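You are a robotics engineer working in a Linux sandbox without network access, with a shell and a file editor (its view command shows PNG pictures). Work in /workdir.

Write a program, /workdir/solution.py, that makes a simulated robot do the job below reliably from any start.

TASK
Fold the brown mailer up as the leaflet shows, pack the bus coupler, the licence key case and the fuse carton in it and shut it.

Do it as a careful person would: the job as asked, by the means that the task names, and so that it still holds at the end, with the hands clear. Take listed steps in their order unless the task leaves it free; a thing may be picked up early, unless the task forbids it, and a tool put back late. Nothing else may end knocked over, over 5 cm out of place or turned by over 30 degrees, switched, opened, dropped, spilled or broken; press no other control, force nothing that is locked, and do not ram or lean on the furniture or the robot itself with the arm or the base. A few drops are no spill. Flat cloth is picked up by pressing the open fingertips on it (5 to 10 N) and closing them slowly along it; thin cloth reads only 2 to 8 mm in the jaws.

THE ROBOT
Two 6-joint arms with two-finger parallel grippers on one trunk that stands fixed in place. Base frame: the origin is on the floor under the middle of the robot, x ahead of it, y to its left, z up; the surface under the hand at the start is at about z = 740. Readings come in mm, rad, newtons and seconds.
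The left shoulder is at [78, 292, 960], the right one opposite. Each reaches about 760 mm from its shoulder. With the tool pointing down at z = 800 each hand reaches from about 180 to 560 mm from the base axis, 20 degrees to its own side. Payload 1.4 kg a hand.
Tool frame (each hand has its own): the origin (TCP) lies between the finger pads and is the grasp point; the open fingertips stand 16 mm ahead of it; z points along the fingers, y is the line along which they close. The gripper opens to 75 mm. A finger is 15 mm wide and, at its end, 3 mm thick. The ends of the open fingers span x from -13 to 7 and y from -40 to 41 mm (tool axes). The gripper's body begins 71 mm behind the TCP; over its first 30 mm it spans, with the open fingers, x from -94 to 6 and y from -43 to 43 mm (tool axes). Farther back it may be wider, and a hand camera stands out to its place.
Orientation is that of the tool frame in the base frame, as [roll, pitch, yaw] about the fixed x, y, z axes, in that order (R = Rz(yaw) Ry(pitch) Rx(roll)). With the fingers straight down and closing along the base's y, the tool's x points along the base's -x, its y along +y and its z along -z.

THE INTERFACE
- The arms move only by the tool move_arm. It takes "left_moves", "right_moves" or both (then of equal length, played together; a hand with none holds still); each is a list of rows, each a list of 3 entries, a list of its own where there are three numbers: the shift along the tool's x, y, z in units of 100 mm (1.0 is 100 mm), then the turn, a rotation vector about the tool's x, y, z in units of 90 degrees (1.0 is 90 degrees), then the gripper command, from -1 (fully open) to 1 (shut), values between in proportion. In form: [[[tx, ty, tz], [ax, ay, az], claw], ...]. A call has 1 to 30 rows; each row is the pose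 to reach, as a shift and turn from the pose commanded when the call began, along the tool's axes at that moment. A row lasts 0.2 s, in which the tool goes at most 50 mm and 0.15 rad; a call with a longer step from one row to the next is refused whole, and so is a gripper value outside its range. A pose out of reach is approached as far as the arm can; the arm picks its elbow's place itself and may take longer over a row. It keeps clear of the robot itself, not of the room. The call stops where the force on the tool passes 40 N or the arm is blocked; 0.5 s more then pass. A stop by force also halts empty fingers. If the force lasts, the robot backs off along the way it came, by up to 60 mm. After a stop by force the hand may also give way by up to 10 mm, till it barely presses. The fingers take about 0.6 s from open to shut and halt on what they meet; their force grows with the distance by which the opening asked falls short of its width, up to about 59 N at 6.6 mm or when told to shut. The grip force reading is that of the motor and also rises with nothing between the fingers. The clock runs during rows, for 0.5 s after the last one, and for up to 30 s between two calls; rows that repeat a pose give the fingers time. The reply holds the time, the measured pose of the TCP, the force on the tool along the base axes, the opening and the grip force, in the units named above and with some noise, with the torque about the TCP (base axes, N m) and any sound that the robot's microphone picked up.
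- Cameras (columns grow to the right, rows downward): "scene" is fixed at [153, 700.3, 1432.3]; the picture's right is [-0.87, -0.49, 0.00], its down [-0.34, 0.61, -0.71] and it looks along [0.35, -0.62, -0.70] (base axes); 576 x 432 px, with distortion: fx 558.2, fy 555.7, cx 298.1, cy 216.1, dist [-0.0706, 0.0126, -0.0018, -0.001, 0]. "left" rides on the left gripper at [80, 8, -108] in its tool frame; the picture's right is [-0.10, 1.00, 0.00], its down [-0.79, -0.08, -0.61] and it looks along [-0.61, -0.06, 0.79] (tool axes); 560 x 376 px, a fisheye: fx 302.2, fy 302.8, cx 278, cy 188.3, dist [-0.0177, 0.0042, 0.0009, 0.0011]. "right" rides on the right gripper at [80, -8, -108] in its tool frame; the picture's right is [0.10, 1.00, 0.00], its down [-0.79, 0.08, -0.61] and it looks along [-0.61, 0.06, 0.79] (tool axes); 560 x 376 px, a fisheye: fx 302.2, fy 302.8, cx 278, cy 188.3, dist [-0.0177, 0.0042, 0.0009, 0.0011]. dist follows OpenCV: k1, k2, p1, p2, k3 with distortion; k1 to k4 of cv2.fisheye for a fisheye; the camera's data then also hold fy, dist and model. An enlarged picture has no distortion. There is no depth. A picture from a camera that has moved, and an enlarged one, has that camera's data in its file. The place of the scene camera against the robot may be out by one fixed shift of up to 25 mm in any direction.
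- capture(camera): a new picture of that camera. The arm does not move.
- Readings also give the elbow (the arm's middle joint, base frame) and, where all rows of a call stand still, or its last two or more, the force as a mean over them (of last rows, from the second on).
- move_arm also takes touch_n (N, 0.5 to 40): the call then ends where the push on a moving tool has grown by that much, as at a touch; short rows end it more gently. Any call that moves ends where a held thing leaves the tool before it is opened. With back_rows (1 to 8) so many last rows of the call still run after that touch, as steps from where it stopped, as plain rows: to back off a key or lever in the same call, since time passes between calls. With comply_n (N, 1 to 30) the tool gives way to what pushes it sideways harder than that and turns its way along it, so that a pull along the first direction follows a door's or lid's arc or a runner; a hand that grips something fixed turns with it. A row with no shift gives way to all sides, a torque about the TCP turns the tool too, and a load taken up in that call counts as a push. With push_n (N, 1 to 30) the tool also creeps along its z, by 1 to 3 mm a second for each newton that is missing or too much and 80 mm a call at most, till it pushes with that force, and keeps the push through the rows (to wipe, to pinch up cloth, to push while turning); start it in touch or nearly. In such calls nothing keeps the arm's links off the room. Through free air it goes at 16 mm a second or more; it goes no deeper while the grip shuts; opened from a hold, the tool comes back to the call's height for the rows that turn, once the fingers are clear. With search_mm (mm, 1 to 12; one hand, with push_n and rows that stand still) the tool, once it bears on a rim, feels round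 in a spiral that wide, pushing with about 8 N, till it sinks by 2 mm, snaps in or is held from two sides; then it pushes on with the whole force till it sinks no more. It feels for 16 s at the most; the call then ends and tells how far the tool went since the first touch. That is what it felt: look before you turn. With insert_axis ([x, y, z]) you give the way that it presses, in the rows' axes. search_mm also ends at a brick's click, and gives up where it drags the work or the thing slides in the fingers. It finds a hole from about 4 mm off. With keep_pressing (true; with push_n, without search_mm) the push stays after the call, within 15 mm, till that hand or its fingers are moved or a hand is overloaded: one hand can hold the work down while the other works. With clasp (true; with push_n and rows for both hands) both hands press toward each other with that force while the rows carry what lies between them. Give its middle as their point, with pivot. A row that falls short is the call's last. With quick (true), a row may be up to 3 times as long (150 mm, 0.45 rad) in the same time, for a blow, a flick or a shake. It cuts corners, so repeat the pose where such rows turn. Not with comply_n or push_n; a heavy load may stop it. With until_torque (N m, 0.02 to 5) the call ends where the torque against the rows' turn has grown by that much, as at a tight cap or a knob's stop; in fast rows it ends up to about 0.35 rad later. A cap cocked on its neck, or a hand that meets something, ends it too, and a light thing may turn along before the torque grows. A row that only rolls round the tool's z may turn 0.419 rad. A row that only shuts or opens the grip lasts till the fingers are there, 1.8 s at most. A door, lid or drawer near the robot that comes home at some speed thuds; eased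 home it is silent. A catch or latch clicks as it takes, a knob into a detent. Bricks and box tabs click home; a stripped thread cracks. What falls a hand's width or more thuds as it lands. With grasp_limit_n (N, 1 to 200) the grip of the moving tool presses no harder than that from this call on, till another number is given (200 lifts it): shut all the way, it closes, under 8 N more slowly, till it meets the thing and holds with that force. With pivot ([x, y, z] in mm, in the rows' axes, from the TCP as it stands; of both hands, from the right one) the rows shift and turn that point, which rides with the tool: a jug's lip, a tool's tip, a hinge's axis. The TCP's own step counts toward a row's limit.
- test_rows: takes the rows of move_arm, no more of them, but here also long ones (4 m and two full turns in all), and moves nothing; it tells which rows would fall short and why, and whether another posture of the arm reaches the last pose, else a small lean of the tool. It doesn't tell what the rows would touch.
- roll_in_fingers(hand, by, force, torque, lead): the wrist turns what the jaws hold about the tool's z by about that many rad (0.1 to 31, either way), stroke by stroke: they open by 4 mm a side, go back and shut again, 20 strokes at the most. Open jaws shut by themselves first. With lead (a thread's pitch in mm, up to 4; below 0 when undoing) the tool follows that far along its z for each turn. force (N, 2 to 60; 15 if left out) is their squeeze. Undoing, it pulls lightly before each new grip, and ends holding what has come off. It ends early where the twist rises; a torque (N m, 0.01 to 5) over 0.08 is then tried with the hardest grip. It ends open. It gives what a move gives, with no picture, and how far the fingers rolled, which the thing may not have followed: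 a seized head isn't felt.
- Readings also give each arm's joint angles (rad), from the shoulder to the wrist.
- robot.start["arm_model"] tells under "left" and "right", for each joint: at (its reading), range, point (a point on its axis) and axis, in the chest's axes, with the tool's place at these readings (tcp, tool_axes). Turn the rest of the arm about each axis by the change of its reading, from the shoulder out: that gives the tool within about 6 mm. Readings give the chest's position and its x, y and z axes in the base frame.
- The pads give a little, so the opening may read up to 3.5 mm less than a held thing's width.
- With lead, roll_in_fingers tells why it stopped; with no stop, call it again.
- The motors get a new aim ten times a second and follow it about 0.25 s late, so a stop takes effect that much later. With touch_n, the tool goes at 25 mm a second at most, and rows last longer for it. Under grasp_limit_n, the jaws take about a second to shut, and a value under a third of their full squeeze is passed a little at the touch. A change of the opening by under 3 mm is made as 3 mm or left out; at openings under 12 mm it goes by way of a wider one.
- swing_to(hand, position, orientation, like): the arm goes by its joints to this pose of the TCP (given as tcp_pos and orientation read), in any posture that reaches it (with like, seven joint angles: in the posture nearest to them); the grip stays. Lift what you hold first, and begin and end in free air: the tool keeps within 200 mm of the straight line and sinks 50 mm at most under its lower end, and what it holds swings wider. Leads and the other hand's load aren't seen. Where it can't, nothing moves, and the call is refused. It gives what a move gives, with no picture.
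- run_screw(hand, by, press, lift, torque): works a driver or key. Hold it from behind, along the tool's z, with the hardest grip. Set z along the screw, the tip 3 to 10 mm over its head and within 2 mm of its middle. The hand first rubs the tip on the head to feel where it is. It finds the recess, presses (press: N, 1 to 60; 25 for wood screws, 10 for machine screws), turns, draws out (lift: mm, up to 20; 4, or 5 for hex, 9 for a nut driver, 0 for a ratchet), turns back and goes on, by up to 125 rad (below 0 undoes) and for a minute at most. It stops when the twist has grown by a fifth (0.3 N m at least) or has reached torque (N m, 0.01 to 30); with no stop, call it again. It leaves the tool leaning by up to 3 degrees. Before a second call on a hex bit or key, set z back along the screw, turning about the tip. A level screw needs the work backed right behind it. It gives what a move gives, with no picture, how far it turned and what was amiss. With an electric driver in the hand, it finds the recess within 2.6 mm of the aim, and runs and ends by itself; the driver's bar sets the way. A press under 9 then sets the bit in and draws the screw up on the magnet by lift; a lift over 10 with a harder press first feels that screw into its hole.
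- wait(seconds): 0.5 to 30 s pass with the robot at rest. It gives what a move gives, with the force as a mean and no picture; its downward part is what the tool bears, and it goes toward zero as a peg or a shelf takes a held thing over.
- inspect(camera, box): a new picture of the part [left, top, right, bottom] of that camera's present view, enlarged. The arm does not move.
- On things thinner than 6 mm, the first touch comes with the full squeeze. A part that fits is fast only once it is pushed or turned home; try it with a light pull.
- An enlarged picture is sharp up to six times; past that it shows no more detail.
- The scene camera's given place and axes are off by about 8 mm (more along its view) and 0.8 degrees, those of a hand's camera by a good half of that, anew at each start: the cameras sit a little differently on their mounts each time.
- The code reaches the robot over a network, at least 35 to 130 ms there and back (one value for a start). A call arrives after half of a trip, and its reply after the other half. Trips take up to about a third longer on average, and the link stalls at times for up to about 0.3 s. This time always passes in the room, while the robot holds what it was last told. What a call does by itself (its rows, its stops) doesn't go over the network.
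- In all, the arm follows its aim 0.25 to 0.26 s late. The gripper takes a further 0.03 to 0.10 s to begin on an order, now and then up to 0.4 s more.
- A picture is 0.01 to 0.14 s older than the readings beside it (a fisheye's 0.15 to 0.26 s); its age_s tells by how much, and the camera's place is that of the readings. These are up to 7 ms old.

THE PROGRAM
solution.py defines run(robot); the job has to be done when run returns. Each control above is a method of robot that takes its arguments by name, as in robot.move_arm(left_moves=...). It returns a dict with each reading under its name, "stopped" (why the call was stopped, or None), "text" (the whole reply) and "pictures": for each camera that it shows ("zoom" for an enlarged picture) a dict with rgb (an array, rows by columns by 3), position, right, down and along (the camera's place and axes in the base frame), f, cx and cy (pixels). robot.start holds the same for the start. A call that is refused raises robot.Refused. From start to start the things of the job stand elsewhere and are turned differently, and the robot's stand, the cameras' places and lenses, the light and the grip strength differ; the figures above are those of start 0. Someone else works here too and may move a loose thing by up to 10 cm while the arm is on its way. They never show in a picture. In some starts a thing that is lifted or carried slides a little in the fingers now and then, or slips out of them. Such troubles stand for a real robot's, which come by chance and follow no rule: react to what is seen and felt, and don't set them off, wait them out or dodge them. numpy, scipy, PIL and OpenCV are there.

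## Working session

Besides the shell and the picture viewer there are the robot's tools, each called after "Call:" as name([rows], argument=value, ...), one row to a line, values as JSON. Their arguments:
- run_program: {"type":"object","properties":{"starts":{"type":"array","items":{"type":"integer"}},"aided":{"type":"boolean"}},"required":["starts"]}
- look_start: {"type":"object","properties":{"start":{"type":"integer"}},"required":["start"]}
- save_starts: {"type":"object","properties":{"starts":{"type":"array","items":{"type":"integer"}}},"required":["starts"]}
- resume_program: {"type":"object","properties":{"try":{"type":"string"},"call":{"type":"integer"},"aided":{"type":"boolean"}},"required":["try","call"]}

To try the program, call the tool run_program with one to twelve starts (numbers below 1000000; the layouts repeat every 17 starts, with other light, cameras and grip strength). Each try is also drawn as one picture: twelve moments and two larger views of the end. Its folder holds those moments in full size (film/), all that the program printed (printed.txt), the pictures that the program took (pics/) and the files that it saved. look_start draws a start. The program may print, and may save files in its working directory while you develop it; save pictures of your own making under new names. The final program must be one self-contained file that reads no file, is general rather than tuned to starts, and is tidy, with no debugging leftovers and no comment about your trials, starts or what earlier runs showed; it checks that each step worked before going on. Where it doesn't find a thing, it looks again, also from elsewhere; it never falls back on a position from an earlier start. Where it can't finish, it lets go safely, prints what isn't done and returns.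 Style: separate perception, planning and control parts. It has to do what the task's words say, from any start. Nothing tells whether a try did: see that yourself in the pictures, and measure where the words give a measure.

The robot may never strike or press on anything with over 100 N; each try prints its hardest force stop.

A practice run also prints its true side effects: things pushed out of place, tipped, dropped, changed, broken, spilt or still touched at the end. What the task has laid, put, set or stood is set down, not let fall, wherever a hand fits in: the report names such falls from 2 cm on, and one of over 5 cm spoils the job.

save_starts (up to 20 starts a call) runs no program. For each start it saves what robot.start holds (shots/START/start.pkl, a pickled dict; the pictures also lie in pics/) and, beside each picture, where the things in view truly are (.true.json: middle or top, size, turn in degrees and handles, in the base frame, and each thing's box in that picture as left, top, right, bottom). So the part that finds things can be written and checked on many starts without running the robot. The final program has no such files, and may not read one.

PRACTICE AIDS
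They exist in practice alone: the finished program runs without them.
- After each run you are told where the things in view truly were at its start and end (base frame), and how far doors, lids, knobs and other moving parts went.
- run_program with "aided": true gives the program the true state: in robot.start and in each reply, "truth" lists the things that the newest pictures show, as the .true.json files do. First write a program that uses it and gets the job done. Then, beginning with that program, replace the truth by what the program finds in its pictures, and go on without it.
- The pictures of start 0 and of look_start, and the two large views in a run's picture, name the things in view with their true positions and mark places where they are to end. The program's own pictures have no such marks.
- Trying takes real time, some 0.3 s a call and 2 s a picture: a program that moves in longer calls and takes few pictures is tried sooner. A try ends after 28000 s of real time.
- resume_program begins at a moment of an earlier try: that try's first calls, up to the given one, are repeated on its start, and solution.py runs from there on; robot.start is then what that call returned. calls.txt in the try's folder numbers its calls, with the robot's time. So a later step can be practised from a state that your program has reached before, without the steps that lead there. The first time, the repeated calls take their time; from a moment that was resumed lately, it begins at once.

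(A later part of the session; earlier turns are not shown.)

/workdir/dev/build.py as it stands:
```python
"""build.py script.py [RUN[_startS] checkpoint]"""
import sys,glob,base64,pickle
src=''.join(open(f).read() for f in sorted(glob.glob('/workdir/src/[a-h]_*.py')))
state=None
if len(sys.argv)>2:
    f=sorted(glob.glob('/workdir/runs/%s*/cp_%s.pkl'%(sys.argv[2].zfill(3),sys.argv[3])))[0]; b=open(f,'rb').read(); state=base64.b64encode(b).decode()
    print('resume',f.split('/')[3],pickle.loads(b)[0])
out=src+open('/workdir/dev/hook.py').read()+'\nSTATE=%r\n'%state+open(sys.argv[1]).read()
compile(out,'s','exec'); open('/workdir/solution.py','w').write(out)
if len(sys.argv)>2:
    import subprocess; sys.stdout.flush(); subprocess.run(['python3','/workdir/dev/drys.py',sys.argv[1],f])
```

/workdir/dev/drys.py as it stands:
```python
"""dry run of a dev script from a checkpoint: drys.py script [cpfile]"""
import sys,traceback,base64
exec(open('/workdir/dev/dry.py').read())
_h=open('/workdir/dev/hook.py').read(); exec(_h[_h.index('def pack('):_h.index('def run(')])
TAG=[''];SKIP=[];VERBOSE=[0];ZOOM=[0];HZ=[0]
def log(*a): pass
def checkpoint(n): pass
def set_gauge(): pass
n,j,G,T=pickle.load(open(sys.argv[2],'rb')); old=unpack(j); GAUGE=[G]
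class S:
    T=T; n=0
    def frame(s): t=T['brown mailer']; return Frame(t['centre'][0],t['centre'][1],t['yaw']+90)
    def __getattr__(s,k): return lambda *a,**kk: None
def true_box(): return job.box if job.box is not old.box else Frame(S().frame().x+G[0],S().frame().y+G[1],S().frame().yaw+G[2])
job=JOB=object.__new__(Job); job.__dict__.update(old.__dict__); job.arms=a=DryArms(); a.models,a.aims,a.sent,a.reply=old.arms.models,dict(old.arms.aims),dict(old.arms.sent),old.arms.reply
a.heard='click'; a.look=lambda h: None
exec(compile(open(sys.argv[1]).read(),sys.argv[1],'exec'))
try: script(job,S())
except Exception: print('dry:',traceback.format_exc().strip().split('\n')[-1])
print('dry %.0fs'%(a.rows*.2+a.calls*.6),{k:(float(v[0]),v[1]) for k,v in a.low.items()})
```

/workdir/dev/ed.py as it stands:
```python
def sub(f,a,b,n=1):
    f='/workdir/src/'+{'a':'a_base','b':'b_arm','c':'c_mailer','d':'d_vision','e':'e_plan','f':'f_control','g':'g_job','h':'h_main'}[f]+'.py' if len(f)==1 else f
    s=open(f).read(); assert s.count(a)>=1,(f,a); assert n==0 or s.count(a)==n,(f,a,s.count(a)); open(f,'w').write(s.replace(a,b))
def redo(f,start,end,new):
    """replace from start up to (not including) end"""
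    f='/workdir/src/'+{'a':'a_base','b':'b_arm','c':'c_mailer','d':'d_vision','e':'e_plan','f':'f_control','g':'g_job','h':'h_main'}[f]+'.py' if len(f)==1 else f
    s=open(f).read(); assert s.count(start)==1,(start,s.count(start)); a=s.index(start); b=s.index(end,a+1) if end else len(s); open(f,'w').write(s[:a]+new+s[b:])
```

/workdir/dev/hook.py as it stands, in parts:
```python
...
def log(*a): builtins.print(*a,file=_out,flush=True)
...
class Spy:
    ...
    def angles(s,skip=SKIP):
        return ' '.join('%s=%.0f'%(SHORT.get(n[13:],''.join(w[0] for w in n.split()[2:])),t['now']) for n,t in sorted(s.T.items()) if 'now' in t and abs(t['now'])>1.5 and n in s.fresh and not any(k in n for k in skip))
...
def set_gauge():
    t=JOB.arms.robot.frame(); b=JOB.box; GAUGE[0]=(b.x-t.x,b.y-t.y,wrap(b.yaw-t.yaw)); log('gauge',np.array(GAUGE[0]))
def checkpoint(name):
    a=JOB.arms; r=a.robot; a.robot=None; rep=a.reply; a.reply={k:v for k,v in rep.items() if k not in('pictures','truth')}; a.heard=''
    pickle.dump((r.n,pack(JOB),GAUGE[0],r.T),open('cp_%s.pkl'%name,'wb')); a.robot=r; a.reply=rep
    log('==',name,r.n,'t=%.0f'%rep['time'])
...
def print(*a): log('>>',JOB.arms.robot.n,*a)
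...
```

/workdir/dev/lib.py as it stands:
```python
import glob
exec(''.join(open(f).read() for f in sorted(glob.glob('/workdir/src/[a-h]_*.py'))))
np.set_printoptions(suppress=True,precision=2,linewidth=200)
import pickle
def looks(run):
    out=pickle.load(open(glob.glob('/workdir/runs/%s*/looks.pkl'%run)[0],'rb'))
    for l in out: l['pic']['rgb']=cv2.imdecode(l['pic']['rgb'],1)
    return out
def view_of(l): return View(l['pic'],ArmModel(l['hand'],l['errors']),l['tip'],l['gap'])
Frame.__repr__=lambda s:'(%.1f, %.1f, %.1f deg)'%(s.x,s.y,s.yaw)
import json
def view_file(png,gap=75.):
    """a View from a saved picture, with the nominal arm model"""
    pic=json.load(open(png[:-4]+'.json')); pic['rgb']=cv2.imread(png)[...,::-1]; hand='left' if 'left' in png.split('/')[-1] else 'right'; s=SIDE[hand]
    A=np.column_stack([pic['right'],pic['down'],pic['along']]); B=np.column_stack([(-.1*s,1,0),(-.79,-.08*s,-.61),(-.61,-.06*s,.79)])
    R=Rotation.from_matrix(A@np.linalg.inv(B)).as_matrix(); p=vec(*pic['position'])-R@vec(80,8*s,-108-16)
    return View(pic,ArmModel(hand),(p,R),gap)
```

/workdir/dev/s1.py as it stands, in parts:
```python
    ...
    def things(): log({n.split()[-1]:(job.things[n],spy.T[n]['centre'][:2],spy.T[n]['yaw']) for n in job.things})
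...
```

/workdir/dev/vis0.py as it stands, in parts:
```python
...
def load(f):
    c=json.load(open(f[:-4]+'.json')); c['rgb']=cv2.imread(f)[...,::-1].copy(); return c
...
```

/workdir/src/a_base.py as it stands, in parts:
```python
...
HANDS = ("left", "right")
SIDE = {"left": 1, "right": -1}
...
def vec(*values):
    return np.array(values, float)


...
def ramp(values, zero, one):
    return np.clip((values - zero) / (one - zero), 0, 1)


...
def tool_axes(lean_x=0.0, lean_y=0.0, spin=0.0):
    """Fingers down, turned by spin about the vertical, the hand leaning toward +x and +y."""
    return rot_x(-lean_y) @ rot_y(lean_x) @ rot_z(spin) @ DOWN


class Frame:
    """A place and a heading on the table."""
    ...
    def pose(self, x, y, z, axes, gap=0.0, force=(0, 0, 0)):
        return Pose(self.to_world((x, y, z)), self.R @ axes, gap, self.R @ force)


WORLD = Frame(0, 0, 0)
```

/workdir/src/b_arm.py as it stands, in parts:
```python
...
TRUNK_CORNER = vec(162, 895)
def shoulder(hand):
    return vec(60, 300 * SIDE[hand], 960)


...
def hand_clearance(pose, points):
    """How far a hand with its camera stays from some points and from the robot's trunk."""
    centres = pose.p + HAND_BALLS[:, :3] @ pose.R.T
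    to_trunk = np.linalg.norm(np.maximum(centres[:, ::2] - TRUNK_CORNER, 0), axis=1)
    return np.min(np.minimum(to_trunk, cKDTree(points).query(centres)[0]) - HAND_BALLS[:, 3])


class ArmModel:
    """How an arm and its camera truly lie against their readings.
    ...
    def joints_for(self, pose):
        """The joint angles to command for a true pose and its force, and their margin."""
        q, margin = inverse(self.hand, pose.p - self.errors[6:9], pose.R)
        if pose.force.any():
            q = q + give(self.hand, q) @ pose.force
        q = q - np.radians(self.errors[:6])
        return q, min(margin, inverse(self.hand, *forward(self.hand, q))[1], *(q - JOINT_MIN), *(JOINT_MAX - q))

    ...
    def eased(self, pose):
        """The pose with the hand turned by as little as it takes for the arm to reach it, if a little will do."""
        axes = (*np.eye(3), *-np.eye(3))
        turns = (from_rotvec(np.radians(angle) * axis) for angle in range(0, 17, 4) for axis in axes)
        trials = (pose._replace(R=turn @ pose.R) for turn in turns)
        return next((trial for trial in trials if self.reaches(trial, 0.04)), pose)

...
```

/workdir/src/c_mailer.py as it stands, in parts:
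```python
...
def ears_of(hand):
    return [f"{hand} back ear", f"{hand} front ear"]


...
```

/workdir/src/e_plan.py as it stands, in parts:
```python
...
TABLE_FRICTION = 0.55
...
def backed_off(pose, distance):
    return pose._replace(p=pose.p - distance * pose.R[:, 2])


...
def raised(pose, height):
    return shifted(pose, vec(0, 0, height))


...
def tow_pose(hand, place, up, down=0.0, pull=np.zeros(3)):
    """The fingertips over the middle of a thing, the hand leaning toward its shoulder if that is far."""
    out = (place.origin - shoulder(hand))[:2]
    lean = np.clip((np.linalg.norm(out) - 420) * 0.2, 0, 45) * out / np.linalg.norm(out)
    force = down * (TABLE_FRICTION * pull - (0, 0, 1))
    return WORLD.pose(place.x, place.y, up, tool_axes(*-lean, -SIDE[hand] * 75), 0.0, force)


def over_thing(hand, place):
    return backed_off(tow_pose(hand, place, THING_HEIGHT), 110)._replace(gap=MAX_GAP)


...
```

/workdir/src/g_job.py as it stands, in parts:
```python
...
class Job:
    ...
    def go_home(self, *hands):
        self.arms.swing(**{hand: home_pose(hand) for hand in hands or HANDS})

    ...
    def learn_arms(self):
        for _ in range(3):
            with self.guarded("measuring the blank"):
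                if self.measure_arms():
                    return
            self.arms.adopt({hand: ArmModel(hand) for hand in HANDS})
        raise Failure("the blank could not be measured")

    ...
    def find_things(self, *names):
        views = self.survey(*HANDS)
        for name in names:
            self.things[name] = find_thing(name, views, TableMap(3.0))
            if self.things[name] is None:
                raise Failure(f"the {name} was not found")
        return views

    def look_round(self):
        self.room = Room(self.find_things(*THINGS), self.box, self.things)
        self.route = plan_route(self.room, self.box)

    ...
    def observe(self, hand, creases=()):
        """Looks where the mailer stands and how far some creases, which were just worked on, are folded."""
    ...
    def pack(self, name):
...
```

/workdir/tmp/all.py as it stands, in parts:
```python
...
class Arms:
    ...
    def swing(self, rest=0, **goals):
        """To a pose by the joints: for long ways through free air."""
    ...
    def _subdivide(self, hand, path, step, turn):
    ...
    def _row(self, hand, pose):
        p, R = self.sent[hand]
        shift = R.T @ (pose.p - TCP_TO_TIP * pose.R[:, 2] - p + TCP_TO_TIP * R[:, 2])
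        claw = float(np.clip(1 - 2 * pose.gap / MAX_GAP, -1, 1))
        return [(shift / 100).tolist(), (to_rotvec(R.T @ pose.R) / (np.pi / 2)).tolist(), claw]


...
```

```bash
cd /workdir; tail -72 runs/103_start153/calls.txt | awk '{printf "%s:%s%s ", $1,$2,substr($4,1,1)}'; echo; ls runs/103_start153/pics | grep png | tail -22 | tr '\n' ' '; cat src/b_arm.py; grep -n "def hand_clearance" -A22 src/*.py | cut -d- -f3- | head -40
```

```text
302:677.7m 303:677.8c 304:679.3m 305:680.7m 306:682.1m 307:684.4m 308:687.7m 309:691.5m 310:691.6c 311:693.7m 312:693.8c 313:695.5m 314:695.6c 315:698.1m 316:702.9m 317:703.0c 318:703.2c 319:705.0m 320:705.1c 321:705.3c 322:707.2m 323:707.3c 324:707.5c 325:710.8m 326:716.6m 327:716.7c 328:718.1m 329:720.1m 330:721.5m 331:723.1m 332:725.4m 333:728.0m 334:731.1m 335:731.2c 336:734.4m 337:737.7m 338:737.8c 339:739.7m 340:741.6m 341:743.0m 342:744.6m 343:746.9m 344:749.5m 345:752.5m 346:752.6c 347:756.0m 348:759.3m 349:759.4c 350:760.8m 351:762.6m 352:764.0m 353:765.6m 354:767.9m 355:770.5m 356:773.5m 357:773.6c 358:776.8m 359:780.1m 360:780.2c 361:782.1m 362:784.0m 363:785.3m 364:787.0m 365:789.2m 366:791.8m 367:794.9m 368:795.0c 369:798.1m 370:799.6m 371:800.9m 372:802.4m 373:803.7m 
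338_right.png 340_right.png 343_right.png 345_right.png 349_right.png 357_right.png 359_right.png 361_right.png 364_left.png 365_right.png 367_left.png 368_right.png 370_left.png 371_right.png 374_right.png 383_right.png 386_right.png 394_right.png 397_right.png 406_right.png 409_right.png 417_right.png 
# ======================================================================================
# Model of an arm
# ======================================================================================

JOINT_MIN = vec(-2.583, -1.536, 0.035, -1.536, 0.035, -2.059)
JOINT_MAX = vec(3.019, 2.059, 3.054, 1.536, 3.107, 2.059)
JOINT_STIFFNESS = 1000 * vec(80, 80, 80, 10, 10, 10)
UPPER_ARM = 264.0
FOREARM = vec(245, 0, 60)
WRIST_LINK = 74.0
TCP_TO_TIP = 16.0
WRIST_TO_TIP = vec(44, 0, 166.3 + TCP_TO_TIP)
MAX_GAP = 75.0
HAND_BALLS = np.array([(-14, 0, -45, 42), (-45, 0, -95, 68), (-44, 0, -165, 50), (80, 0, -124, 32)], float)
TRUNK_CORNER = vec(162, 895)


def shoulder(hand):
    return vec(60, 300 * SIDE[hand], 960)


def forward(hand, q):
    """Fingertip point and tool axes at the joint angles q."""
    s, a = SIDE[hand], np.degrees(q)
    R = rot_z(-s * a[0])
    p = shoulder(hand) + R @ vec(20, 0, 0)
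    R = R @ rot_y(a[1])
    p = p + R @ vec(0, 0, UPPER_ARM)
    R = R @ rot_y(a[2] - 90)
    p = p + R @ FOREARM
    R = R @ rot_y(a[3] - 90)
    p = p - R[:, 2] * WRIST_LINK
    R = R @ rot_x(s * (a[4] - 90)) @ rot_z(s * a[5]) @ DOWN
    return p + R @ WRIST_TO_TIP, R


def inverse(hand, p, R):
    """Joint angles for a fingertip pose, and the margin to the limits (negative: out of reach)."""
    s = SIDE[hand]
    wrist = p - R @ WRIST_TO_TIP - shoulder(hand)
    yaw = np.arctan2(wrist[1], wrist[0])
    M = rot_z(-np.degrees(yaw)) @ R @ DOWN
    pitch = np.arctan2(M[0, 2], M[2, 2])
    roll = -np.arcsin(np.clip(M[1, 2], -1, 1))
    spin = np.arctan2(M[1, 0], M[1, 1])
    out = np.hypot(wrist[0], wrist[1]) - 20 + WRIST_LINK * np.sin(pitch)
    up = wrist[2] + WRIST_LINK * np.cos(pitch)
    reach, lower = np.hypot(out, up), np.linalg.norm(FOREARM)
    bend = np.arccos(np.clip((reach**2 - UPPER_ARM**2 - lower**2) / (2 * UPPER_ARM * lower), -1, 1))
    q2 = np.arctan2(out, up) - np.arctan2(lower * np.sin(bend), UPPER_ARM + lower * np.cos(bend))
    q3 = bend + np.arctan2(FOREARM[2], FOREARM[0])
    q = vec(-s * yaw, q2, q3, pitch - q2 - q3 + np.pi, np.pi / 2 + s * roll, s * spin)
    return q, min(np.min(q - JOINT_MIN), np.min(JOINT_MAX - q), (UPPER_ARM + lower - reach) / 100)


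def give(hand, q):
    """How far each joint yields (rad) per newton at the fingertips."""
    tip = forward(hand, q)[0]
    levers = np.array([(forward(hand, q + 1e-4 * unit)[0] - tip) / 1e-4 for unit in np.eye(6)])
    return levers / JOINT_STIFFNESS[:, None]


def gripper_corners(pose):
    """The corners of the two fingers and of the palm."""
    corners = ((6, 0, 0), (-7, 3, 0), (6, 0, 69), (6, 24, 69), (-94, 24, 69), (-94, 0, 69))
    fingers = [[(x, s * (pose.gap / 2 + out), -up) for x, out, up in corners] for s in (1, -1)]
    palm = list(product((6, -94), (-43, 43), (-75, -110)))
    return [pose.p + np.array(body) @ pose.R.T for body in (*fingers, palm)]


def hand_clearance(pose, points):
    """How far a hand with its camera stays from some points and from the robot's trunk."""
    centres = pose.p + HAND_BALLS[:, :3] @ pose.R.T
    to_trunk = np.linalg.norm(np.maximum(centres[:, ::2] - TRUNK_CORNER, 0), axis=1)
    return np.min(np.minimum(to_trunk, cKDTree(points).query(centres)[0]) - HAND_BALLS[:, 3])


class ArmModel:
    """How an arm and its camera truly lie against their readings.

    The errors are six joint offsets, a shift of the shoulder, and a shift and a turn of the camera.
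    """
    SPREAD = vec(0.5, 0.3, 0.6, 2.5, 2.5, 3.0, 7, 3, 2, 4, 4, 5, 0.35, 0.35, 0.35)
    USUAL = vec(0, 0, 0.5, 0, 0, 0, 0, 0, 0, 0, 0, 0, 0, 0, 0)

    def __init__(self, hand, errors=None):
        self.hand = hand
        self.errors = self.USUAL.copy() if errors is None else errors

    def true_tip(self, p, R):
        q, _ = inverse(self.hand, p, R)
        p, R = forward(self.hand, q + np.radians(self.errors[:6]))
        return p + self.errors[6:9], R

    def joints_for(self, pose):
        """The joint angles to command for a true pose and its force, and their margin."""
        q, margin = inverse(self.hand, pose.p - self.errors[6:9], pose.R)
        if pose.force.any():
            q = q + give(self.hand, q) @ pose.force
        q = q - np.radians(self.errors[:6])
        return q, min(margin, inverse(self.hand, *forward(self.hand, q))[1], *(q - JOINT_MIN), *(JOINT_MAX - q))

    def reaches(self, pose, margin=0.06):
        return self.joints_for(pose)[1] > margin

    def eased(self, pose):
        """The pose with the hand turned by as little as it takes for the arm to reach it, if a little will do."""
        axes = (*np.eye(3), *-np.eye(3))
        turns = (from_rotvec(np.radians(angle) * axis) for angle in range(0, 17, 4) for axis in axes)
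        trials = (pose._replace(R=turn @ pose.R) for turn in turns)
        return next((trial for trial in trials if self.reaches(trial, 0.04)), pose)

    def true_camera(self, tip, camera):
        """True place and axes of the camera, from those read and the fingertip pose read."""
        p, R = self.true_tip(*tip)
        place = tip[1].T @ (camera[0] - tip[0]) + self.errors[9:12]
        return p + R @ place, R @ from_rotvec(np.radians(self.errors[12:])) @ tip[1].T @ camera[1]

src/b_arm.py:72:def hand_clearance(pose, points):
    """How far a hand with its camera stays from some points and from the robot's trunk."""
    centres = pose.p + HAND_BALLS[:, :3] @ pose.R.T
    to_trunk = np.linalg.norm(np.maximum(centres[:, ::2] - TRUNK_CORNER, 0), axis=1)
    return np.min(np.minimum(to_trunk, cKDTree(points).query(centres)[0]) - HAND_BALLS[:, 3])


class ArmModel:
    """How an arm and its camera truly lie against their readings.

    The errors are six joint offsets, a shift of the shoulder, and a shift and a turn of the camera.
    """
    SPREAD = vec(0.5, 0.3, 0.6, 2.5, 2.5, 3.0, 7, 3, 2, 4, 4, 5, 0.35, 0.35, 0.35)
    USUAL = vec(0, 0, 0.5, 0, 0, 0, 0, 0, 0, 0, 0, 0, 0, 0, 0)

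    def __init__(self, hand, errors=None):
        self.hand = hand
        self.errors = self.USUAL.copy() if errors is None else errors

    def true_tip(self, p, R):
        q, _ = inverse(self.hand, p, R)
        p, R = forward(self.hand, q + np.radians(self.errors[:6]))
        return p + self.errors[6:9], R
```

View /workdir/runs/103_start153/film.png

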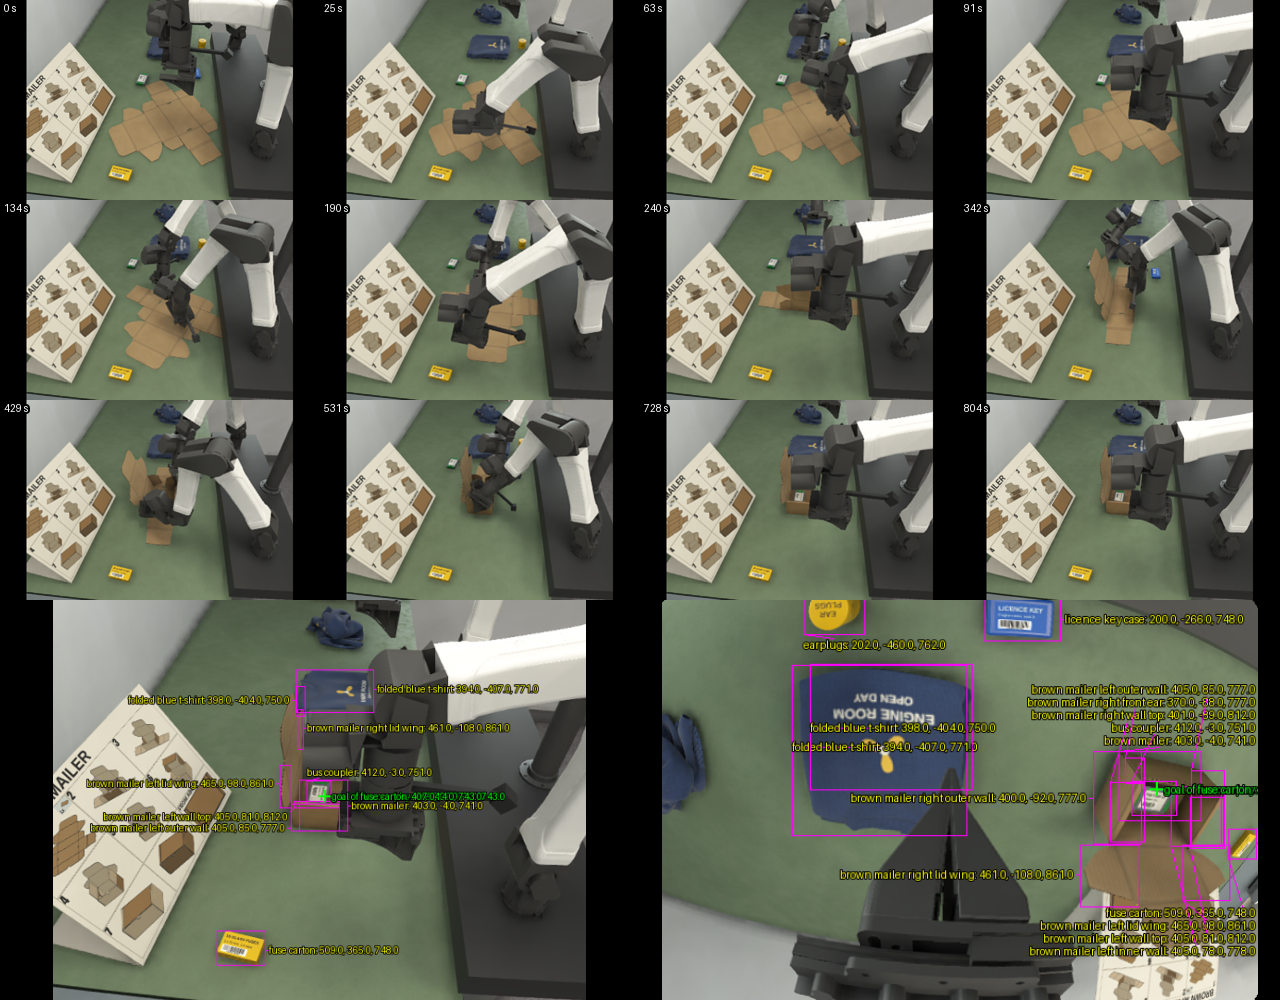

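```bash
cd /workdir; grep -n "class TableMap" -A22 src/d_vision.py; grep -n "def tool_axes" -A4 src/a_base.py; grep -n "class Room" -A32 src/d_vision.py; cat > tmp/scan.py <<'E'
exec(open('/workdir/dev/lib.py').read())
m=ArmModel('right'); far=np.array([[2000.,0,0]])
for spin in (75,90):
  print('spin',spin)
  for x in (175,200,225,250,275):
    row=''
    for y in (-120,-266,-400,-480):
        row+=' | '
        for lean in (0,10,20,30,40):
            p=WORLD.pose(x,y,11,tool_axes(lean,0,spin)); ps=[p,raised(p,34),backed_off(p,115)]
            row+=' %3.0f/%3.0f'%(100*min(m.joints_for(q)[1] for q in ps),min(hand_clearance(q,far) for q in ps))
    print(x,row)
E
python3 tmp/scan.py; python3 - <<'E'
import json,glob,numpy as np
xs=[]
for f in sorted(glob.glob('/workdir/shots/*/pics/*scene*.true.json'))[:17]:
    T=json.load(open(f)); T=T if isinstance(T,list) else T.get('truth',T.get('things'))
    print(f.split('/')[3],[(t['name'][:3],round(t['centre'][0]),round(t['centre'][1])) for t in T if t['name'] in('bus coupler','licence key case','fuse carton') and t['centre'][0]<360],end='; ')
E
```

```text
74:class TableMap:
75-    """A grid over the table: rows along x, columns along y."""
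76-
77-    def __init__(self, cell, x_range=(0, 900), y_range=(-620, 620)):
78-        self.cell = cell
79-        x, y = np.meshgrid(np.arange(*x_range, cell), np.arange(*y_range, cell), indexing="ij")
80-        self.points = np.stack([x, y, np.full(x.shape, TABLE_Z)], axis=-1)
81-
82-    @classmethod
83-    def around(cls, place):
84-        return cls(2.0, (place.x - 130, place.x + 130), (place.y - 130, place.y + 130))
85-
86-    def paint(self, view, image, height=0.0):
87-        """A layer of a picture laid on the table, and which cells the picture shows."""
88-        pixels = view.project(self.points + vec(0, 0, height))
89-        steep = np.linalg.norm(self.points - view.p, axis=-1) < 2.2 * (view.p[2] - TABLE_Z)
90-        seen = steep & view.shows(pixels) & (view.sample(view.hidden, pixels, 0) == 0)
91-        return view.sample(image, pixels), seen
92-
93-    def mosaic(self, views, layer, height):
94-        """A layer of several pictures laid on the table; those taken from most nearly above count most."""
95-        total, weights = 0.0, 1e-9
96-        for view in views:
84:def tool_axes(lean_x=0.0, lean_y=0.0, spin=0.0):
85-    """Fingers down, turned by spin about the vertical, the hand leaning toward +x and +y."""
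86-    return rot_x(-lean_y) @ rot_y(lean_x) @ rot_z(spin) @ DOWN
87-
88-
139:class Room:
140-    """The table's front edge, and what stands on the table apart from the flat blank and the things to pack."""
141-
142-    def __init__(self, views, blank, things):
143-        grid = TableMap(4.0)
144-        table, seen = np.array([grid.paint(view, view.table) for view in views]).transpose(1, 0, 2, 3)
145-        bare = np.max(table * seen, axis=0) > 0.5
146-        self.edge = grid.points[np.argmax(bare.sum(axis=1) > 40), 0, 0]
147-        taken = cv2.morphologyEx((seen.any(axis=0) & ~bare).astype(np.uint8), cv2.MORPH_OPEN, np.ones((3, 3)))
148-        points = grid.points[(taken > 0) & (grid.points[..., 0] > self.edge + 12)]
149-        known = np.vstack([*placed_plates(blank, {}), *(thing_rim(*thing) for thing in things.items())])
150-        self.standing = points[~on_blank(blank.to_local(points)) & (distances(points, known) > 16)] + vec(0, 0, 45)
151-
152-
153-def search_blank(views):
154-    """The rough place of the flat blank: the best match of its shape to the card in the pictures."""
155-    grid = TableMap(8.0)
156-    evidence = np.zeros(grid.points.shape[:2], np.float32)
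157-    for view in views:
158-        card, seen = grid.paint(view, view.card)
159-        evidence += seen * (2 * card - 1)
160-    offsets = TableMap(grid.cell, (-328, 329), (-328, 329)).points
161-    best = (-np.inf, None)
162-    for yaw in range(0, 360, 4):
163-        local = (offsets @ rot_z(yaw))[..., :2]
164-        shape = on_blank(local.reshape(-1, 2)).reshape(local.shape[:2]).astype(np.float32)
165-        score = cv2.filter2D(evidence, -1, 2 * shape - cv2.dilate(shape, np.ones((9, 9))),
166-                             borderType=cv2.BORDER_CONSTANT)
167-        at = np.unravel_index(np.argmax(score), score.shape)
168-        if score[at] > best[0]:
169-            best = score[at], Frame(*grid.points[at][:2], yaw)
170-    return best[1]
171-
spin 75
175  |   62/-43  53/-27  40/-12  26/ -3   9/  3 |   20/-43  35/-27  40/-12  29/ -3  16/  3 |   17/-43  32/-27  39/-12  29/ -3  16/  3 |   -8/-43   4/-27  15/-12  25/ -3  14/  3
200  |   62/-18  50/ -2  36/ 13  20/ 22   1/ 28 |   29/-18  44/ -2  38/ 13  25/ 22  10/ 28 |   26/-18  42/ -2  38/ 13  25/ 22  10/ 28 |    1/-18  11/ -2  20/ 13  24/ 22   8/ 28
225  |   61/  7  48/ 23  32/ 38  14/ 47  -7/ 53 |   38/  7  49/ 23  36/ 38  20/ 47   3/ 53 |   35/  7  48/ 23  36/ 38  21/ 47   4/ 53 |    9/  7  17/ 23  25/ 38  19/ 47   1/ 53
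250  |   60/ 32  45/ 48  27/ 63   7/ 72 -18/ 78 |   47/ 32  48/ 48  33/ 63  15/ 72  -4/ 78 |   45/ 32  48/ 48  33/ 63  16/ 72  -4/ 78 |   15/ 32  22/ 48  29/ 63  13/ 72  -7/ 78
275  |   59/ 57  41/ 73  22/ 88  -1/ 97 -31/103 |   57/ 57  46/ 73  29/ 88   9/ 97 -13/103 |   50/ 57  46/ 73  29/ 88  10/ 97 -12/103 |   20/ 57  27/ 73  27/ 88   7/ 97 -17/103
spin 90
175  |   62/-55  53/-39  40/-23  26/ -8   9/ -0 |   17/-55  31/-39  39/-23  28/ -8  15/ -0 |    4/-55  13/-39  20/-23  26/ -8  15/ -0 |  -38/-55 -25/-39 -14/-23  -3/ -8   7/ -0
200  |   62/-30  51/-14  37/  2  20/ 18   2/ 25 |   25/-30  41/-14  37/  2  24/ 18  10/ 25 |   11/-30  18/-14  23/  2  25/ 18  10/ 25 |  -28/-30 -17/-14  -8/  2   2/ 18   8/ 25
225  |   61/ -5  48/ 11  32/ 27  14/ 42  -7/ 50 |   34/ -5  48/ 11  35/ 27  20/ 42   3/ 50 |   16/ -5  21/ 11  26/ 27  20/ 42   4/ 50 |  -20/ -5 -11/ 11  -2/ 27   6/ 42   1/ 50
250  |   61/ 20  45/ 36  28/ 52   8/ 68 -16/ 75 |   43/ 20  48/ 36  32/ 52  15/ 68  -4/ 75 |   20/ 20  24/ 36  28/ 52  16/ 68  -3/ 75 |  -13/ 20  -6/ 36   2/ 52   9/ 68  -7/ 75
275  |   59/ 45  42/ 61  23/ 77  -0/ 92 -29/100 |   53/ 45  46/ 61  29/ 77  10/ 92 -12/100 |   23/ 45  27/ 61  29/ 77  10/ 92 -11/100 |   -8/ 45  -1/ 61   6/ 77   8/ 92 -15/100
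0 [('lic', 243, -199)]; 1 []; 10 [('lic', 351, -192)]; 11 [('bus', 292, -301)]; 12 [('bus', 301, -159)]; 13 [('bus', 301, -253)]; 14 [('bus', 336, -365)]; 15 []; 16 [('bus', 287, -300)]; 2 [('bus', 284, -161)]; 3 [('lic', 311, -207)]; 4 []; 5 [('bus', 353, -191)]; 6 [('bus', 350, -237)]; 7 [('bus', 349, -296)]; 8 [('bus', 263, -373), ('fus', 331, 236)]; 9 [('bus', 359, -181)]; 
```

```bash
cd /workdir; python3 - <<'E'
exec(open('dev/ed.py').read())
redo('e','def tow_pose(','def over_thing(','''def tow_pose(hand, place, up, down=0.0, pull=np.zeros(3)):
    """The fingertips over the middle of a thing; the hand leans toward a far shoulder and away from a near trunk."""
    out = (place.origin - shoulder(hand))[:2]
    lean = -np.clip((np.linalg.norm(out) - 420) * 0.2, 0, 45) * out / np.linalg.norm(out)
    lean[0] += np.interp(place.x - TRUNK_CORNER[0], (13, 88), (37, 0))
    force = down * (TABLE_FRICTION * pull - (0, 0, 1))
    return WORLD.pose(place.x, place.y, up, tool_axes(*lean, -SIDE[hand] * 75), 0.0, force)


''')
E
cat > dev/s9.py <<'E'
def script(job,spy):
    job.learn_arms(); job.look_round(); set_gauge(); log(job.room.edge,job.route,job.things); checkpoint('a')
    a=job.arms
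    for hand in HANDS:
      for y in (130,266,400):
        a.swing(**{hand:over_thing(hand,Frame(240,SIDE[hand]*y,0))})
        for x in (170,180,190,200,215,230):
            place=Frame(x,SIDE[hand]*y,0); m=a.models[hand]
            try: path=a._subdivide(hand,[m.eased(p) for p in (over_thing(hand,place),tow_pose(hand,place,45),tow_pose(hand,place,11,3.5))],30,7)
            except Stopped as e: log(hand,x,y,e); continue
            r=spy.test_rows(**{hand+'_moves':[a._row(hand,p) for p in path]})
            log(hand,x,y,len(path),r['text'][:170].replace('\n',' '))
      job.go_home(hand)
E
cd dev; python3 build.py s9.py
```

```text
(no output)
```

Call:
run_program(starts=[153], aided=true)

```text
start 153: the program ran to its end; ended at 123 s after 101 calls; force stops 0; side effects: none; picture: runs/104_start153/film.png
truly, at the start (base frame, mm): brown mailer middle [322.0, 86.0, 741.0], turned -57.0 degrees; bus coupler middle [506.0, -125.0, 748.0], turned 82.0 degrees; brown mailer inside top [325.0, 89.0, 743.0], turned -57.0 degrees; licence key case middle [243.0, -199.0, 748.0], turned 92.0 degrees; fuse carton middle [509.0, 365.0, 748.0], turned 171.0 degrees; brown mailer right front ear middle [308.0, -50.0, 741.0], turned to -0.0 degrees (shut 90.0, open 0.0); brown mailer right outer wall middle [389.0, -18.0, 741.0], turned to -0.0 degrees (shut 90.0, open 0.0); brown mailer right wall top middle [410.0, -51.0, 741.0], turned to -0.0 degrees (shut 90.0, open 0.0); brown mailer right inner wall middle [430.0, -82.0, 741.0], turned to -0.0 degrees (shut 90.0, open 0.0); brown mailer front wall middle [249.0, 40.0, 741.0], turned to 0.0 degrees (shut 90.0, open 0.0); brown mailer left outer wall middle [255.0, 191.0, 741.0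], turned to -0.0 degrees (shut 90.0, open 0.0); brown mailer left back ear middle [336.0, 223.0, 741.0], turned to 0.0 degrees (shut 90.0, open 0.0); brown mailer left wall top middle [234.0, 223.0, 741.0], turned to -0.0 degrees (shut 90.0, open 0.0); brown mailer right back ear middle [452.0, 42.0, 741.0], turned to 0.0 degrees (shut 90.0, open 0.0); brown mailer back wall middle [395.0, 134.0, 741.0], turned to -0.0 degrees (shut 90.0, open 0.0); brown mailer left front ear middle [192.0, 131.0, 741.0], turned to -0.0 degrees (shut 90.0, open 0.0)
truly, at the end (base frame, mm): brown mailer middle [322.0, 86.0, 742.0], turned -57.0 degrees; bus coupler middle [506.0, -125.0, 748.0], turned 82.0 degrees; brown mailer inside top [325.0, 89.0, 743.0], turned -57.0 degrees; licence key case middle [243.0, -199.0, 748.0], turned 92.0 degrees; fuse carton middle [509.0, 365.0, 748.0], turned 171.0 degrees; brown mailer left inner wall middle [214.0, 255.0, 742.0], turned to -0.0 degrees (shut 90.0, open 0.0); folded blue t-shirt middle [396.0, -412.0, 771.0], turned -89.0 degrees; earplugs middle [202.0, -460.0, 762.0], turned -90.0 degrees; brown mailer left wall top middle [234.0, 223.0, 741.0], turned to 0.0 degrees (shut 90.0, open 0.0); brown mailer left back ear middle [336.0, 223.0, 742.0], turned to 0.0 degrees (shut 90.0, open 0.0); brown mailer left outer wall middle [255.0, 191.0, 741.0], turned to -0.0 degrees (shut 90.0, open 0.0); folded blue t-shirt middle [398.0, -408.0, 750.0], turned -91.0 degrees; brown mailer left lid wing middle [411.0, 266.0, 742.0], turned to 0.0 degrees (shut 90.0, open 0.0); brown mailer left front ear middle [192.0, 131.0, 742.0], turned to 0.0 degrees (shut 90.0, open 0.0); brown mailer back wall middle [395.0, 134.0, 742.0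], turned to 0.0 degrees (shut 90.0, open 0.0); brown mailer lid middle [467.0, 180.0, 741.0], turned to -0.0 degrees (shut 90.0, open 0.0)
truly, parts that move: brown mailer right front ear turns from 90 (shut) to 0 (open) degrees: -0 at the start, -0 to -0 on the way, 0 at the end; brown mailer right outer wall turns from 90 (shut) to 0 (open) degrees: -0 at the start, -0 to -0 on the way, -0 at the end; brown mailer right wall top turns from 90 (shut) to 0 (open) degrees: -0 at the start, -0 to -0 on the way, 0 at the end; brown mailer right inner wall turns from 90 (shut) to 0 (open) degrees: -0 at the start, -0 to -0 on the way, -0 at the end; brown mailer front wall turns from 90 (shut) to 0 (open) degrees: 0 at the start, 0 to 0 on the way, 0 at the end; brown mailer left outer wall turns from 90 (shut) to 0 (open) degrees: -0 at the start, -0 to -0 on the way, -0 at the end; brown mailer left back ear turns from 90 (shut) to 0 (open) degrees: 0 at the start, 0 to 0 on the way, 0 at the end; brown mailer left wall top turns from 90 (shut) to 0 (open) degrees: -0 at the start, -0 to -0 on the way, 0 at the end
```

```bash
cd /workdir; cut -c1-190 runs/104_start153/out.txt
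```

```text
gauge [-1.8  1.3 -0.4]
140.0 Route(via=(320.2, 87.3, 32.6 deg), sideways=(350.0, 10.0, 90.0 deg), ahead=(395.0, 0.0, 0.0 deg)) {'bus coupler': (504.0, -125.0, 82.0 deg), 'licence key case': (243.0, -197.0, -86.0 d
== a 57 t=90
left 170 130 10 left hand would fall short: row 7, 8, 9, 10 (row 7: the arm would meet the robot's body; short by 9.0 mm and 0.0 rad; no clear posture reaches the last pose from here; it
left 180 130 10 left hand would fall short: row 8, 9, 10 (row 8: the arm would meet the robot's body; short by 27.0 mm and 0.0 rad; another posture of the arm reaches the last pose)
left 190 130 9 left hand would fall short: row 7, 8, 9 (row 7: the arm would meet the robot's body; short by 17.0 mm and 0.0 rad; another posture of the arm reaches the last pose)
left 200 130 8 left hand would fall short: row 6 (row 6: the arm would meet the robot's body; short by 5.0 mm and 0.0 rad; another posture of the arm reaches the last pose)
left 215 130 7 every row is in reach
left 230 130 6 every row is in reach
left 170 266 10 left hand would fall short: row 7, 8, 9, 10 (row 7: the arm would meet the robot's body; short by 5.0 mm and 0.0 rad; no clear posture reaches the last pose from here; it
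left 180 266 10 left hand would fall short: row 8, 9, 10 (row 8: the arm would meet the robot's body; short by 23.0 mm and 0.0 rad; another posture of the arm reaches the last pose)
left 190 266 9 left hand would fall short: row 7, 8 (row 7: the arm would meet the robot's body; short by 13.0 mm and 0.0 rad; another posture of the arm reaches the last pose)
left 200 266 8 every row is in reach
left 215 266 7 every row is in reach
left 230 266 6 every row is in reach
left 170 400 10 left hand would fall short: row 7, 8, 9, 10 (row 7: the arm would meet the robot's body; short by 4.0 mm and 0.0 rad; no clear posture reaches the last pose from here; it
left 180 400 10 left hand would fall short: row 8, 9, 10 (row 8: the arm would meet the robot's body; short by 22.0 mm and 0.0 rad; another posture of the arm reaches the last pose)
left 190 400 9 left hand would fall short: row 7, 8 (row 7: the arm would meet the robot's body; short by 11.0 mm and 0.0 rad; another posture of the arm reaches the last pose)
left 200 400 8 every row is in reach
left 215 400 7 every row is in reach
left 230 400 6 every row is in reach
right 170 130 10 right hand would fall short: row 8, 9, 10 (row 8: the arm would meet the robot's body; short by 31.0 mm and 0.0 rad; no clear posture reaches the last pose from here; it 
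right 180 130 10 right hand would fall short: row 8, 9, 10 (row 8: the arm would meet the robot's body; short by 19.0 mm and 0.0 rad; another posture of the arm reaches the last pose)
right 190 130 9 right hand would fall short: row 7, 8 (row 7: the arm would meet the robot's body; short by 8.0 mm and 0.0 rad; another posture of the arm reaches the last pose)
right 200 130 8 every row is in reach
right 215 130 7 every row is in reach
right 230 130 6 every row is in reach
right 170 266 10 right hand would fall short: row 8, 9, 10 (row 8: the arm would meet the robot's body; short by 29.0 mm and 0.0 rad; another posture of the arm reaches the last pose)
right 180 266 10 right hand would fall short: row 8, 9, 10 (row 8: the arm would meet the robot's body; short by 18.0 mm and 0.0 rad; another posture of the arm reaches the last pose)
right 190 266 9 right hand would fall short: row 7 (row 7: the arm would meet the robot's body; short by 8.0 mm and 0.0 rad; another posture of the arm reaches the last pose)
right 200 266 8 every row is in reach
right 215 266 7 every row is in reach
right 230 266 6 every row is in reach
right 170 400 10 right hand would fall short: row 8, 9, 10 (row 8: the arm would meet the robot's body; short by 29.0 mm and 0.0 rad; another posture of the arm reaches the last pose)
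right 180 400 10 right hand would fall short: row 8, 9, 10 (row 8: the arm would meet the robot's body; short by 18.0 mm and 0.0 rad; another posture of the arm reaches the last pose)
right 190 400 9 right hand would fall short: row 7, 8 (row 7: the arm would meet the robot's body; short by 7.0 mm and 0.0 rad; another posture of the arm reaches the last pose)
right 200 400 8 every row is in reach
right 215 400 7 every row is in reach
right 230 400 6 every row is in reach
```

```bash
cd /workdir; grep -n "def ramp" -A3 src/a_base.py; python3 - <<'E'
exec(open('dev/ed.py').read())
redo('e','def tow_pose(','def over_thing(','''def tow_pose(hand, place, up, down=0.0, pull=np.zeros(3)):
    """The fingertips over a thing; the hand leans toward a far shoulder, and keeps and leans away from a near trunk."""
    out, near = (place.origin - shoulder(hand))[:2], 1 - ramp(place.x - TRUNK_CORNER[0], 13, 88)
    lean = vec(37 * near, 0) - np.clip((np.linalg.norm(out) - 420) * 0.2, 0, 45) * out / np.linalg.norm(out)
    force = down * (TABLE_FRICTION * pull - (0, 0, 1))
    return WORLD.pose(place.x + near * (4 + up / 2), place.y, up, tool_axes(*lean, -SIDE[hand] * 75), 0.0, force)


''')
E
cat > dev/s10.py <<'E'
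def script(job,spy):
    a=job.arms
    job.box=Frame(401,-3,-1)
    for h in HANDS:
        job.angles.update({h+' outer':90,h+' top':90,h+' inner':90,**{e:90 for e in ears_of(h)}})
    job.angles.update(back=85,front=87)
    del job.things['bus coupler']
    job.find_things('licence key case'); log(job.things)
    for hand in HANDS:
        y=130 if hand=='left' else 266
        a.swing(**{hand:over_thing(hand,Frame(240,SIDE[hand]*y,0))})
        for x in (175,182,190,200):
            place=Frame(x,SIDE[hand]*y,0); m=a.models[hand]
            path=a._subdivide(hand,[m.eased(p) for p in (over_thing(hand,place),tow_pose(hand,place,45),tow_pose(hand,place,11,3.5))],30,7)
            r=spy.test_rows(**{hand+'_moves':[a._row(hand,p) for p in path]})
            log(hand,x,y,len(path),r['text'][:130].replace('\n',' '))
        job.go_home(hand)
    job.observe('right')
    job.pack('licence key case'); log('done')
E
cd dev; python3 build.py s10.py 104_start153 a 2>&1 | cut -c1-200 | tail -3
```

```text
69:def ramp(values, zero, one):
70-    return np.clip((values - zero) / (one - zero), 0, 1)
71-
72-
resume 104_start153 57
dry: AttributeError: 'NoneType' object has no attribute 'tints'
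dry 10s {}
```

Call:
resume_program(try="103_start153", call=325, aided=true)

```text
start 153: the program ran to its end; ended at 806 s after 64 calls; force stops 0; side effects: none; picture: runs/105_start153/film.png
truly, at the start (base frame, mm): brown mailer middle [322.0, 86.0, 741.0], turned -57.0 degrees; bus coupler middle [506.0, -125.0, 748.0], turned 82.0 degrees; brown mailer inside top [325.0, 89.0, 743.0], turned -57.0 degrees; licence key case middle [243.0, -199.0, 748.0], turned 92.0 degrees; fuse carton middle [509.0, 365.0, 748.0], turned 171.0 degrees; brown mailer right front ear middle [308.0, -50.0, 741.0], turned to -0.0 degrees (shut 90.0, open 0.0); brown mailer right outer wall middle [389.0, -18.0, 741.0], turned to -0.0 degrees (shut 90.0, open 0.0); brown mailer right wall top middle [410.0, -51.0, 741.0], turned to -0.0 degrees (shut 90.0, open 0.0); brown mailer right inner wall middle [430.0, -82.0, 741.0], turned to -0.0 degrees (shut 90.0, open 0.0); brown mailer front wall middle [249.0, 40.0, 741.0], turned to 0.0 degrees (shut 90.0, open 0.0); brown mailer left outer wall middle [255.0, 191.0, 741.0], turned to -0.0 degrees (shut 90.0, open 0.0); brown mailer left back ear middle [336.0, 223.0, 741.0], turned to 0.0 degrees (shut 90.0, open 0.0); brown mailer left wall top middle [234.0, 223.0, 741.0], turned to -0.0 degrees (shut 90.0, open 0.0); brown mailer right back ear middle [452.0, 42.0, 741.0], turned to 0.0 degrees (shut 90.0, open 0.0); brown mailer back wall middle [395.0, 134.0, 741.0], turned to -0.0 degrees (shut 90.0, open 0.0); brown mailer left front ear middle [192.0, 131.0, 741.0], turned to -0.0 degrees (shut 90.0, open 0.0)
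truly, at the end (base frame, mm): brown mailer middle [403.0, -4.0, 741.0], turned -91.0 degrees; bus coupler middle [412.0, -3.0, 751.0], turned 87.0 degrees; brown mailer inside top [407.0, -4.0, 743.0], turned -91.0 degrees; licence key case middle [408.0, 0.0, 767.0], turned -92.0 degrees; fuse carton middle [509.0, 365.0, 748.0], turned 171.0 degrees; folded blue t-shirt middle [394.0, -407.0, 771.0], turned -90.0 degrees; earplugs middle [202.0, -460.0, 762.0], turned -90.0 degrees; folded blue t-shirt middle [398.0, -404.0, 750.0], turned -92.0 degrees; brown mailer right lid wing middle [461.0, -108.0, 861.0], turned to -0.8 degrees (shut 90.0, open 0.0); brown mailer right wall top middle [401.0, -89.0, 812.0], turned to 90.6 degrees (shut 90.0, open 0.0); brown mailer left lid wing middle [465.0, 98.0, 861.0], turned to 1.2 degrees (shut 90.0, open 0.0); brown mailer left wall top middle [405.0, 81.0, 812.0], turned to 91.3 degrees (shut 90.0, open 0.0); brown mailer right front ear middle [370.0, -88.0, 777.0], turned to 89.4 degrees (shut 90.0, open 0.0); brown mailer right outer wall middle [400.0, -92.0, 777.0], turned to 89.6 degrees (shut 90.0, open 0.0); brown mailer left outer wall middle [405.0, 85.0, 777.0], turned to 89.6 degrees (shut 90.0, open 0.0); brown mailer left inner wall middle [405.0, 78.0, 778.0], turned to 88.1 degrees (shut 90.0, open 0.0)
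truly, parts that move: brown mailer right front ear turns from 90 (shut) to 0 (open) degrees: -0 at the start, -8.7 to 152 on the way, 89.4 at the end; brown mailer right outer wall turns from 90 (shut) to 0 (open) degrees: -0 at the start, -0 to 90.3 on the way, 89.6 at the end; brown mailer right wall top turns from 90 (shut) to 0 (open) degrees: -0 at the start, -0 to 98.2 on the way, 90.6 at the end; brown mailer right inner wall turns from 90 (shut) to 0 (open) degrees: -0 at the start, -0 to 112.6 on the way, 88.8 at the end; brown mailer front wall turns from 90 (shut) to 0 (open) degrees: 0 at the start, 0 to 139.3 on the way, 86.6 at the end; brown mailer left outer wall turns from 90 (shut) to 0 (open) degrees: -0 at the start, -0 to 90.3 on the way, 89.6 at the end; brown mailer left back ear turns from 90 (shut) to 0 (open) degrees: 0 at the start, -27 to 151.2 on the way, 89.4 at the end; brown mailer left wall top turns from 90 (shut) to 0 (open) degrees: -0 at the start, -0 to 97.7 on the way, 91.3 at the end
```

```bash
cd /workdir; cut -c1-190 runs/105_start153/out.txt
```

```text
{'licence key case': (198.0, -266.0, -82.0 deg), 'fuse carton': (504.0, 370.0, -10.0 deg)}
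left 175 130 10 every row is in reach
left 182 130 10 every row is in reach
left 190 130 9 every row is in reach
left 200 130 8 every row is in reach
right 175 266 10 every row is in reach
right 182 266 10 every row is in reach
right 190 266 9 every row is in reach
right 200 266 8 every row is in reach
obs 86 r 400,-3,-2 e-2,-1,-0 B86/86 F87/87 L-1/-0
obs 121 r 400,-4,-2 e-2,-1,-0 B86/86 F88/87 L-1/-0
done
```

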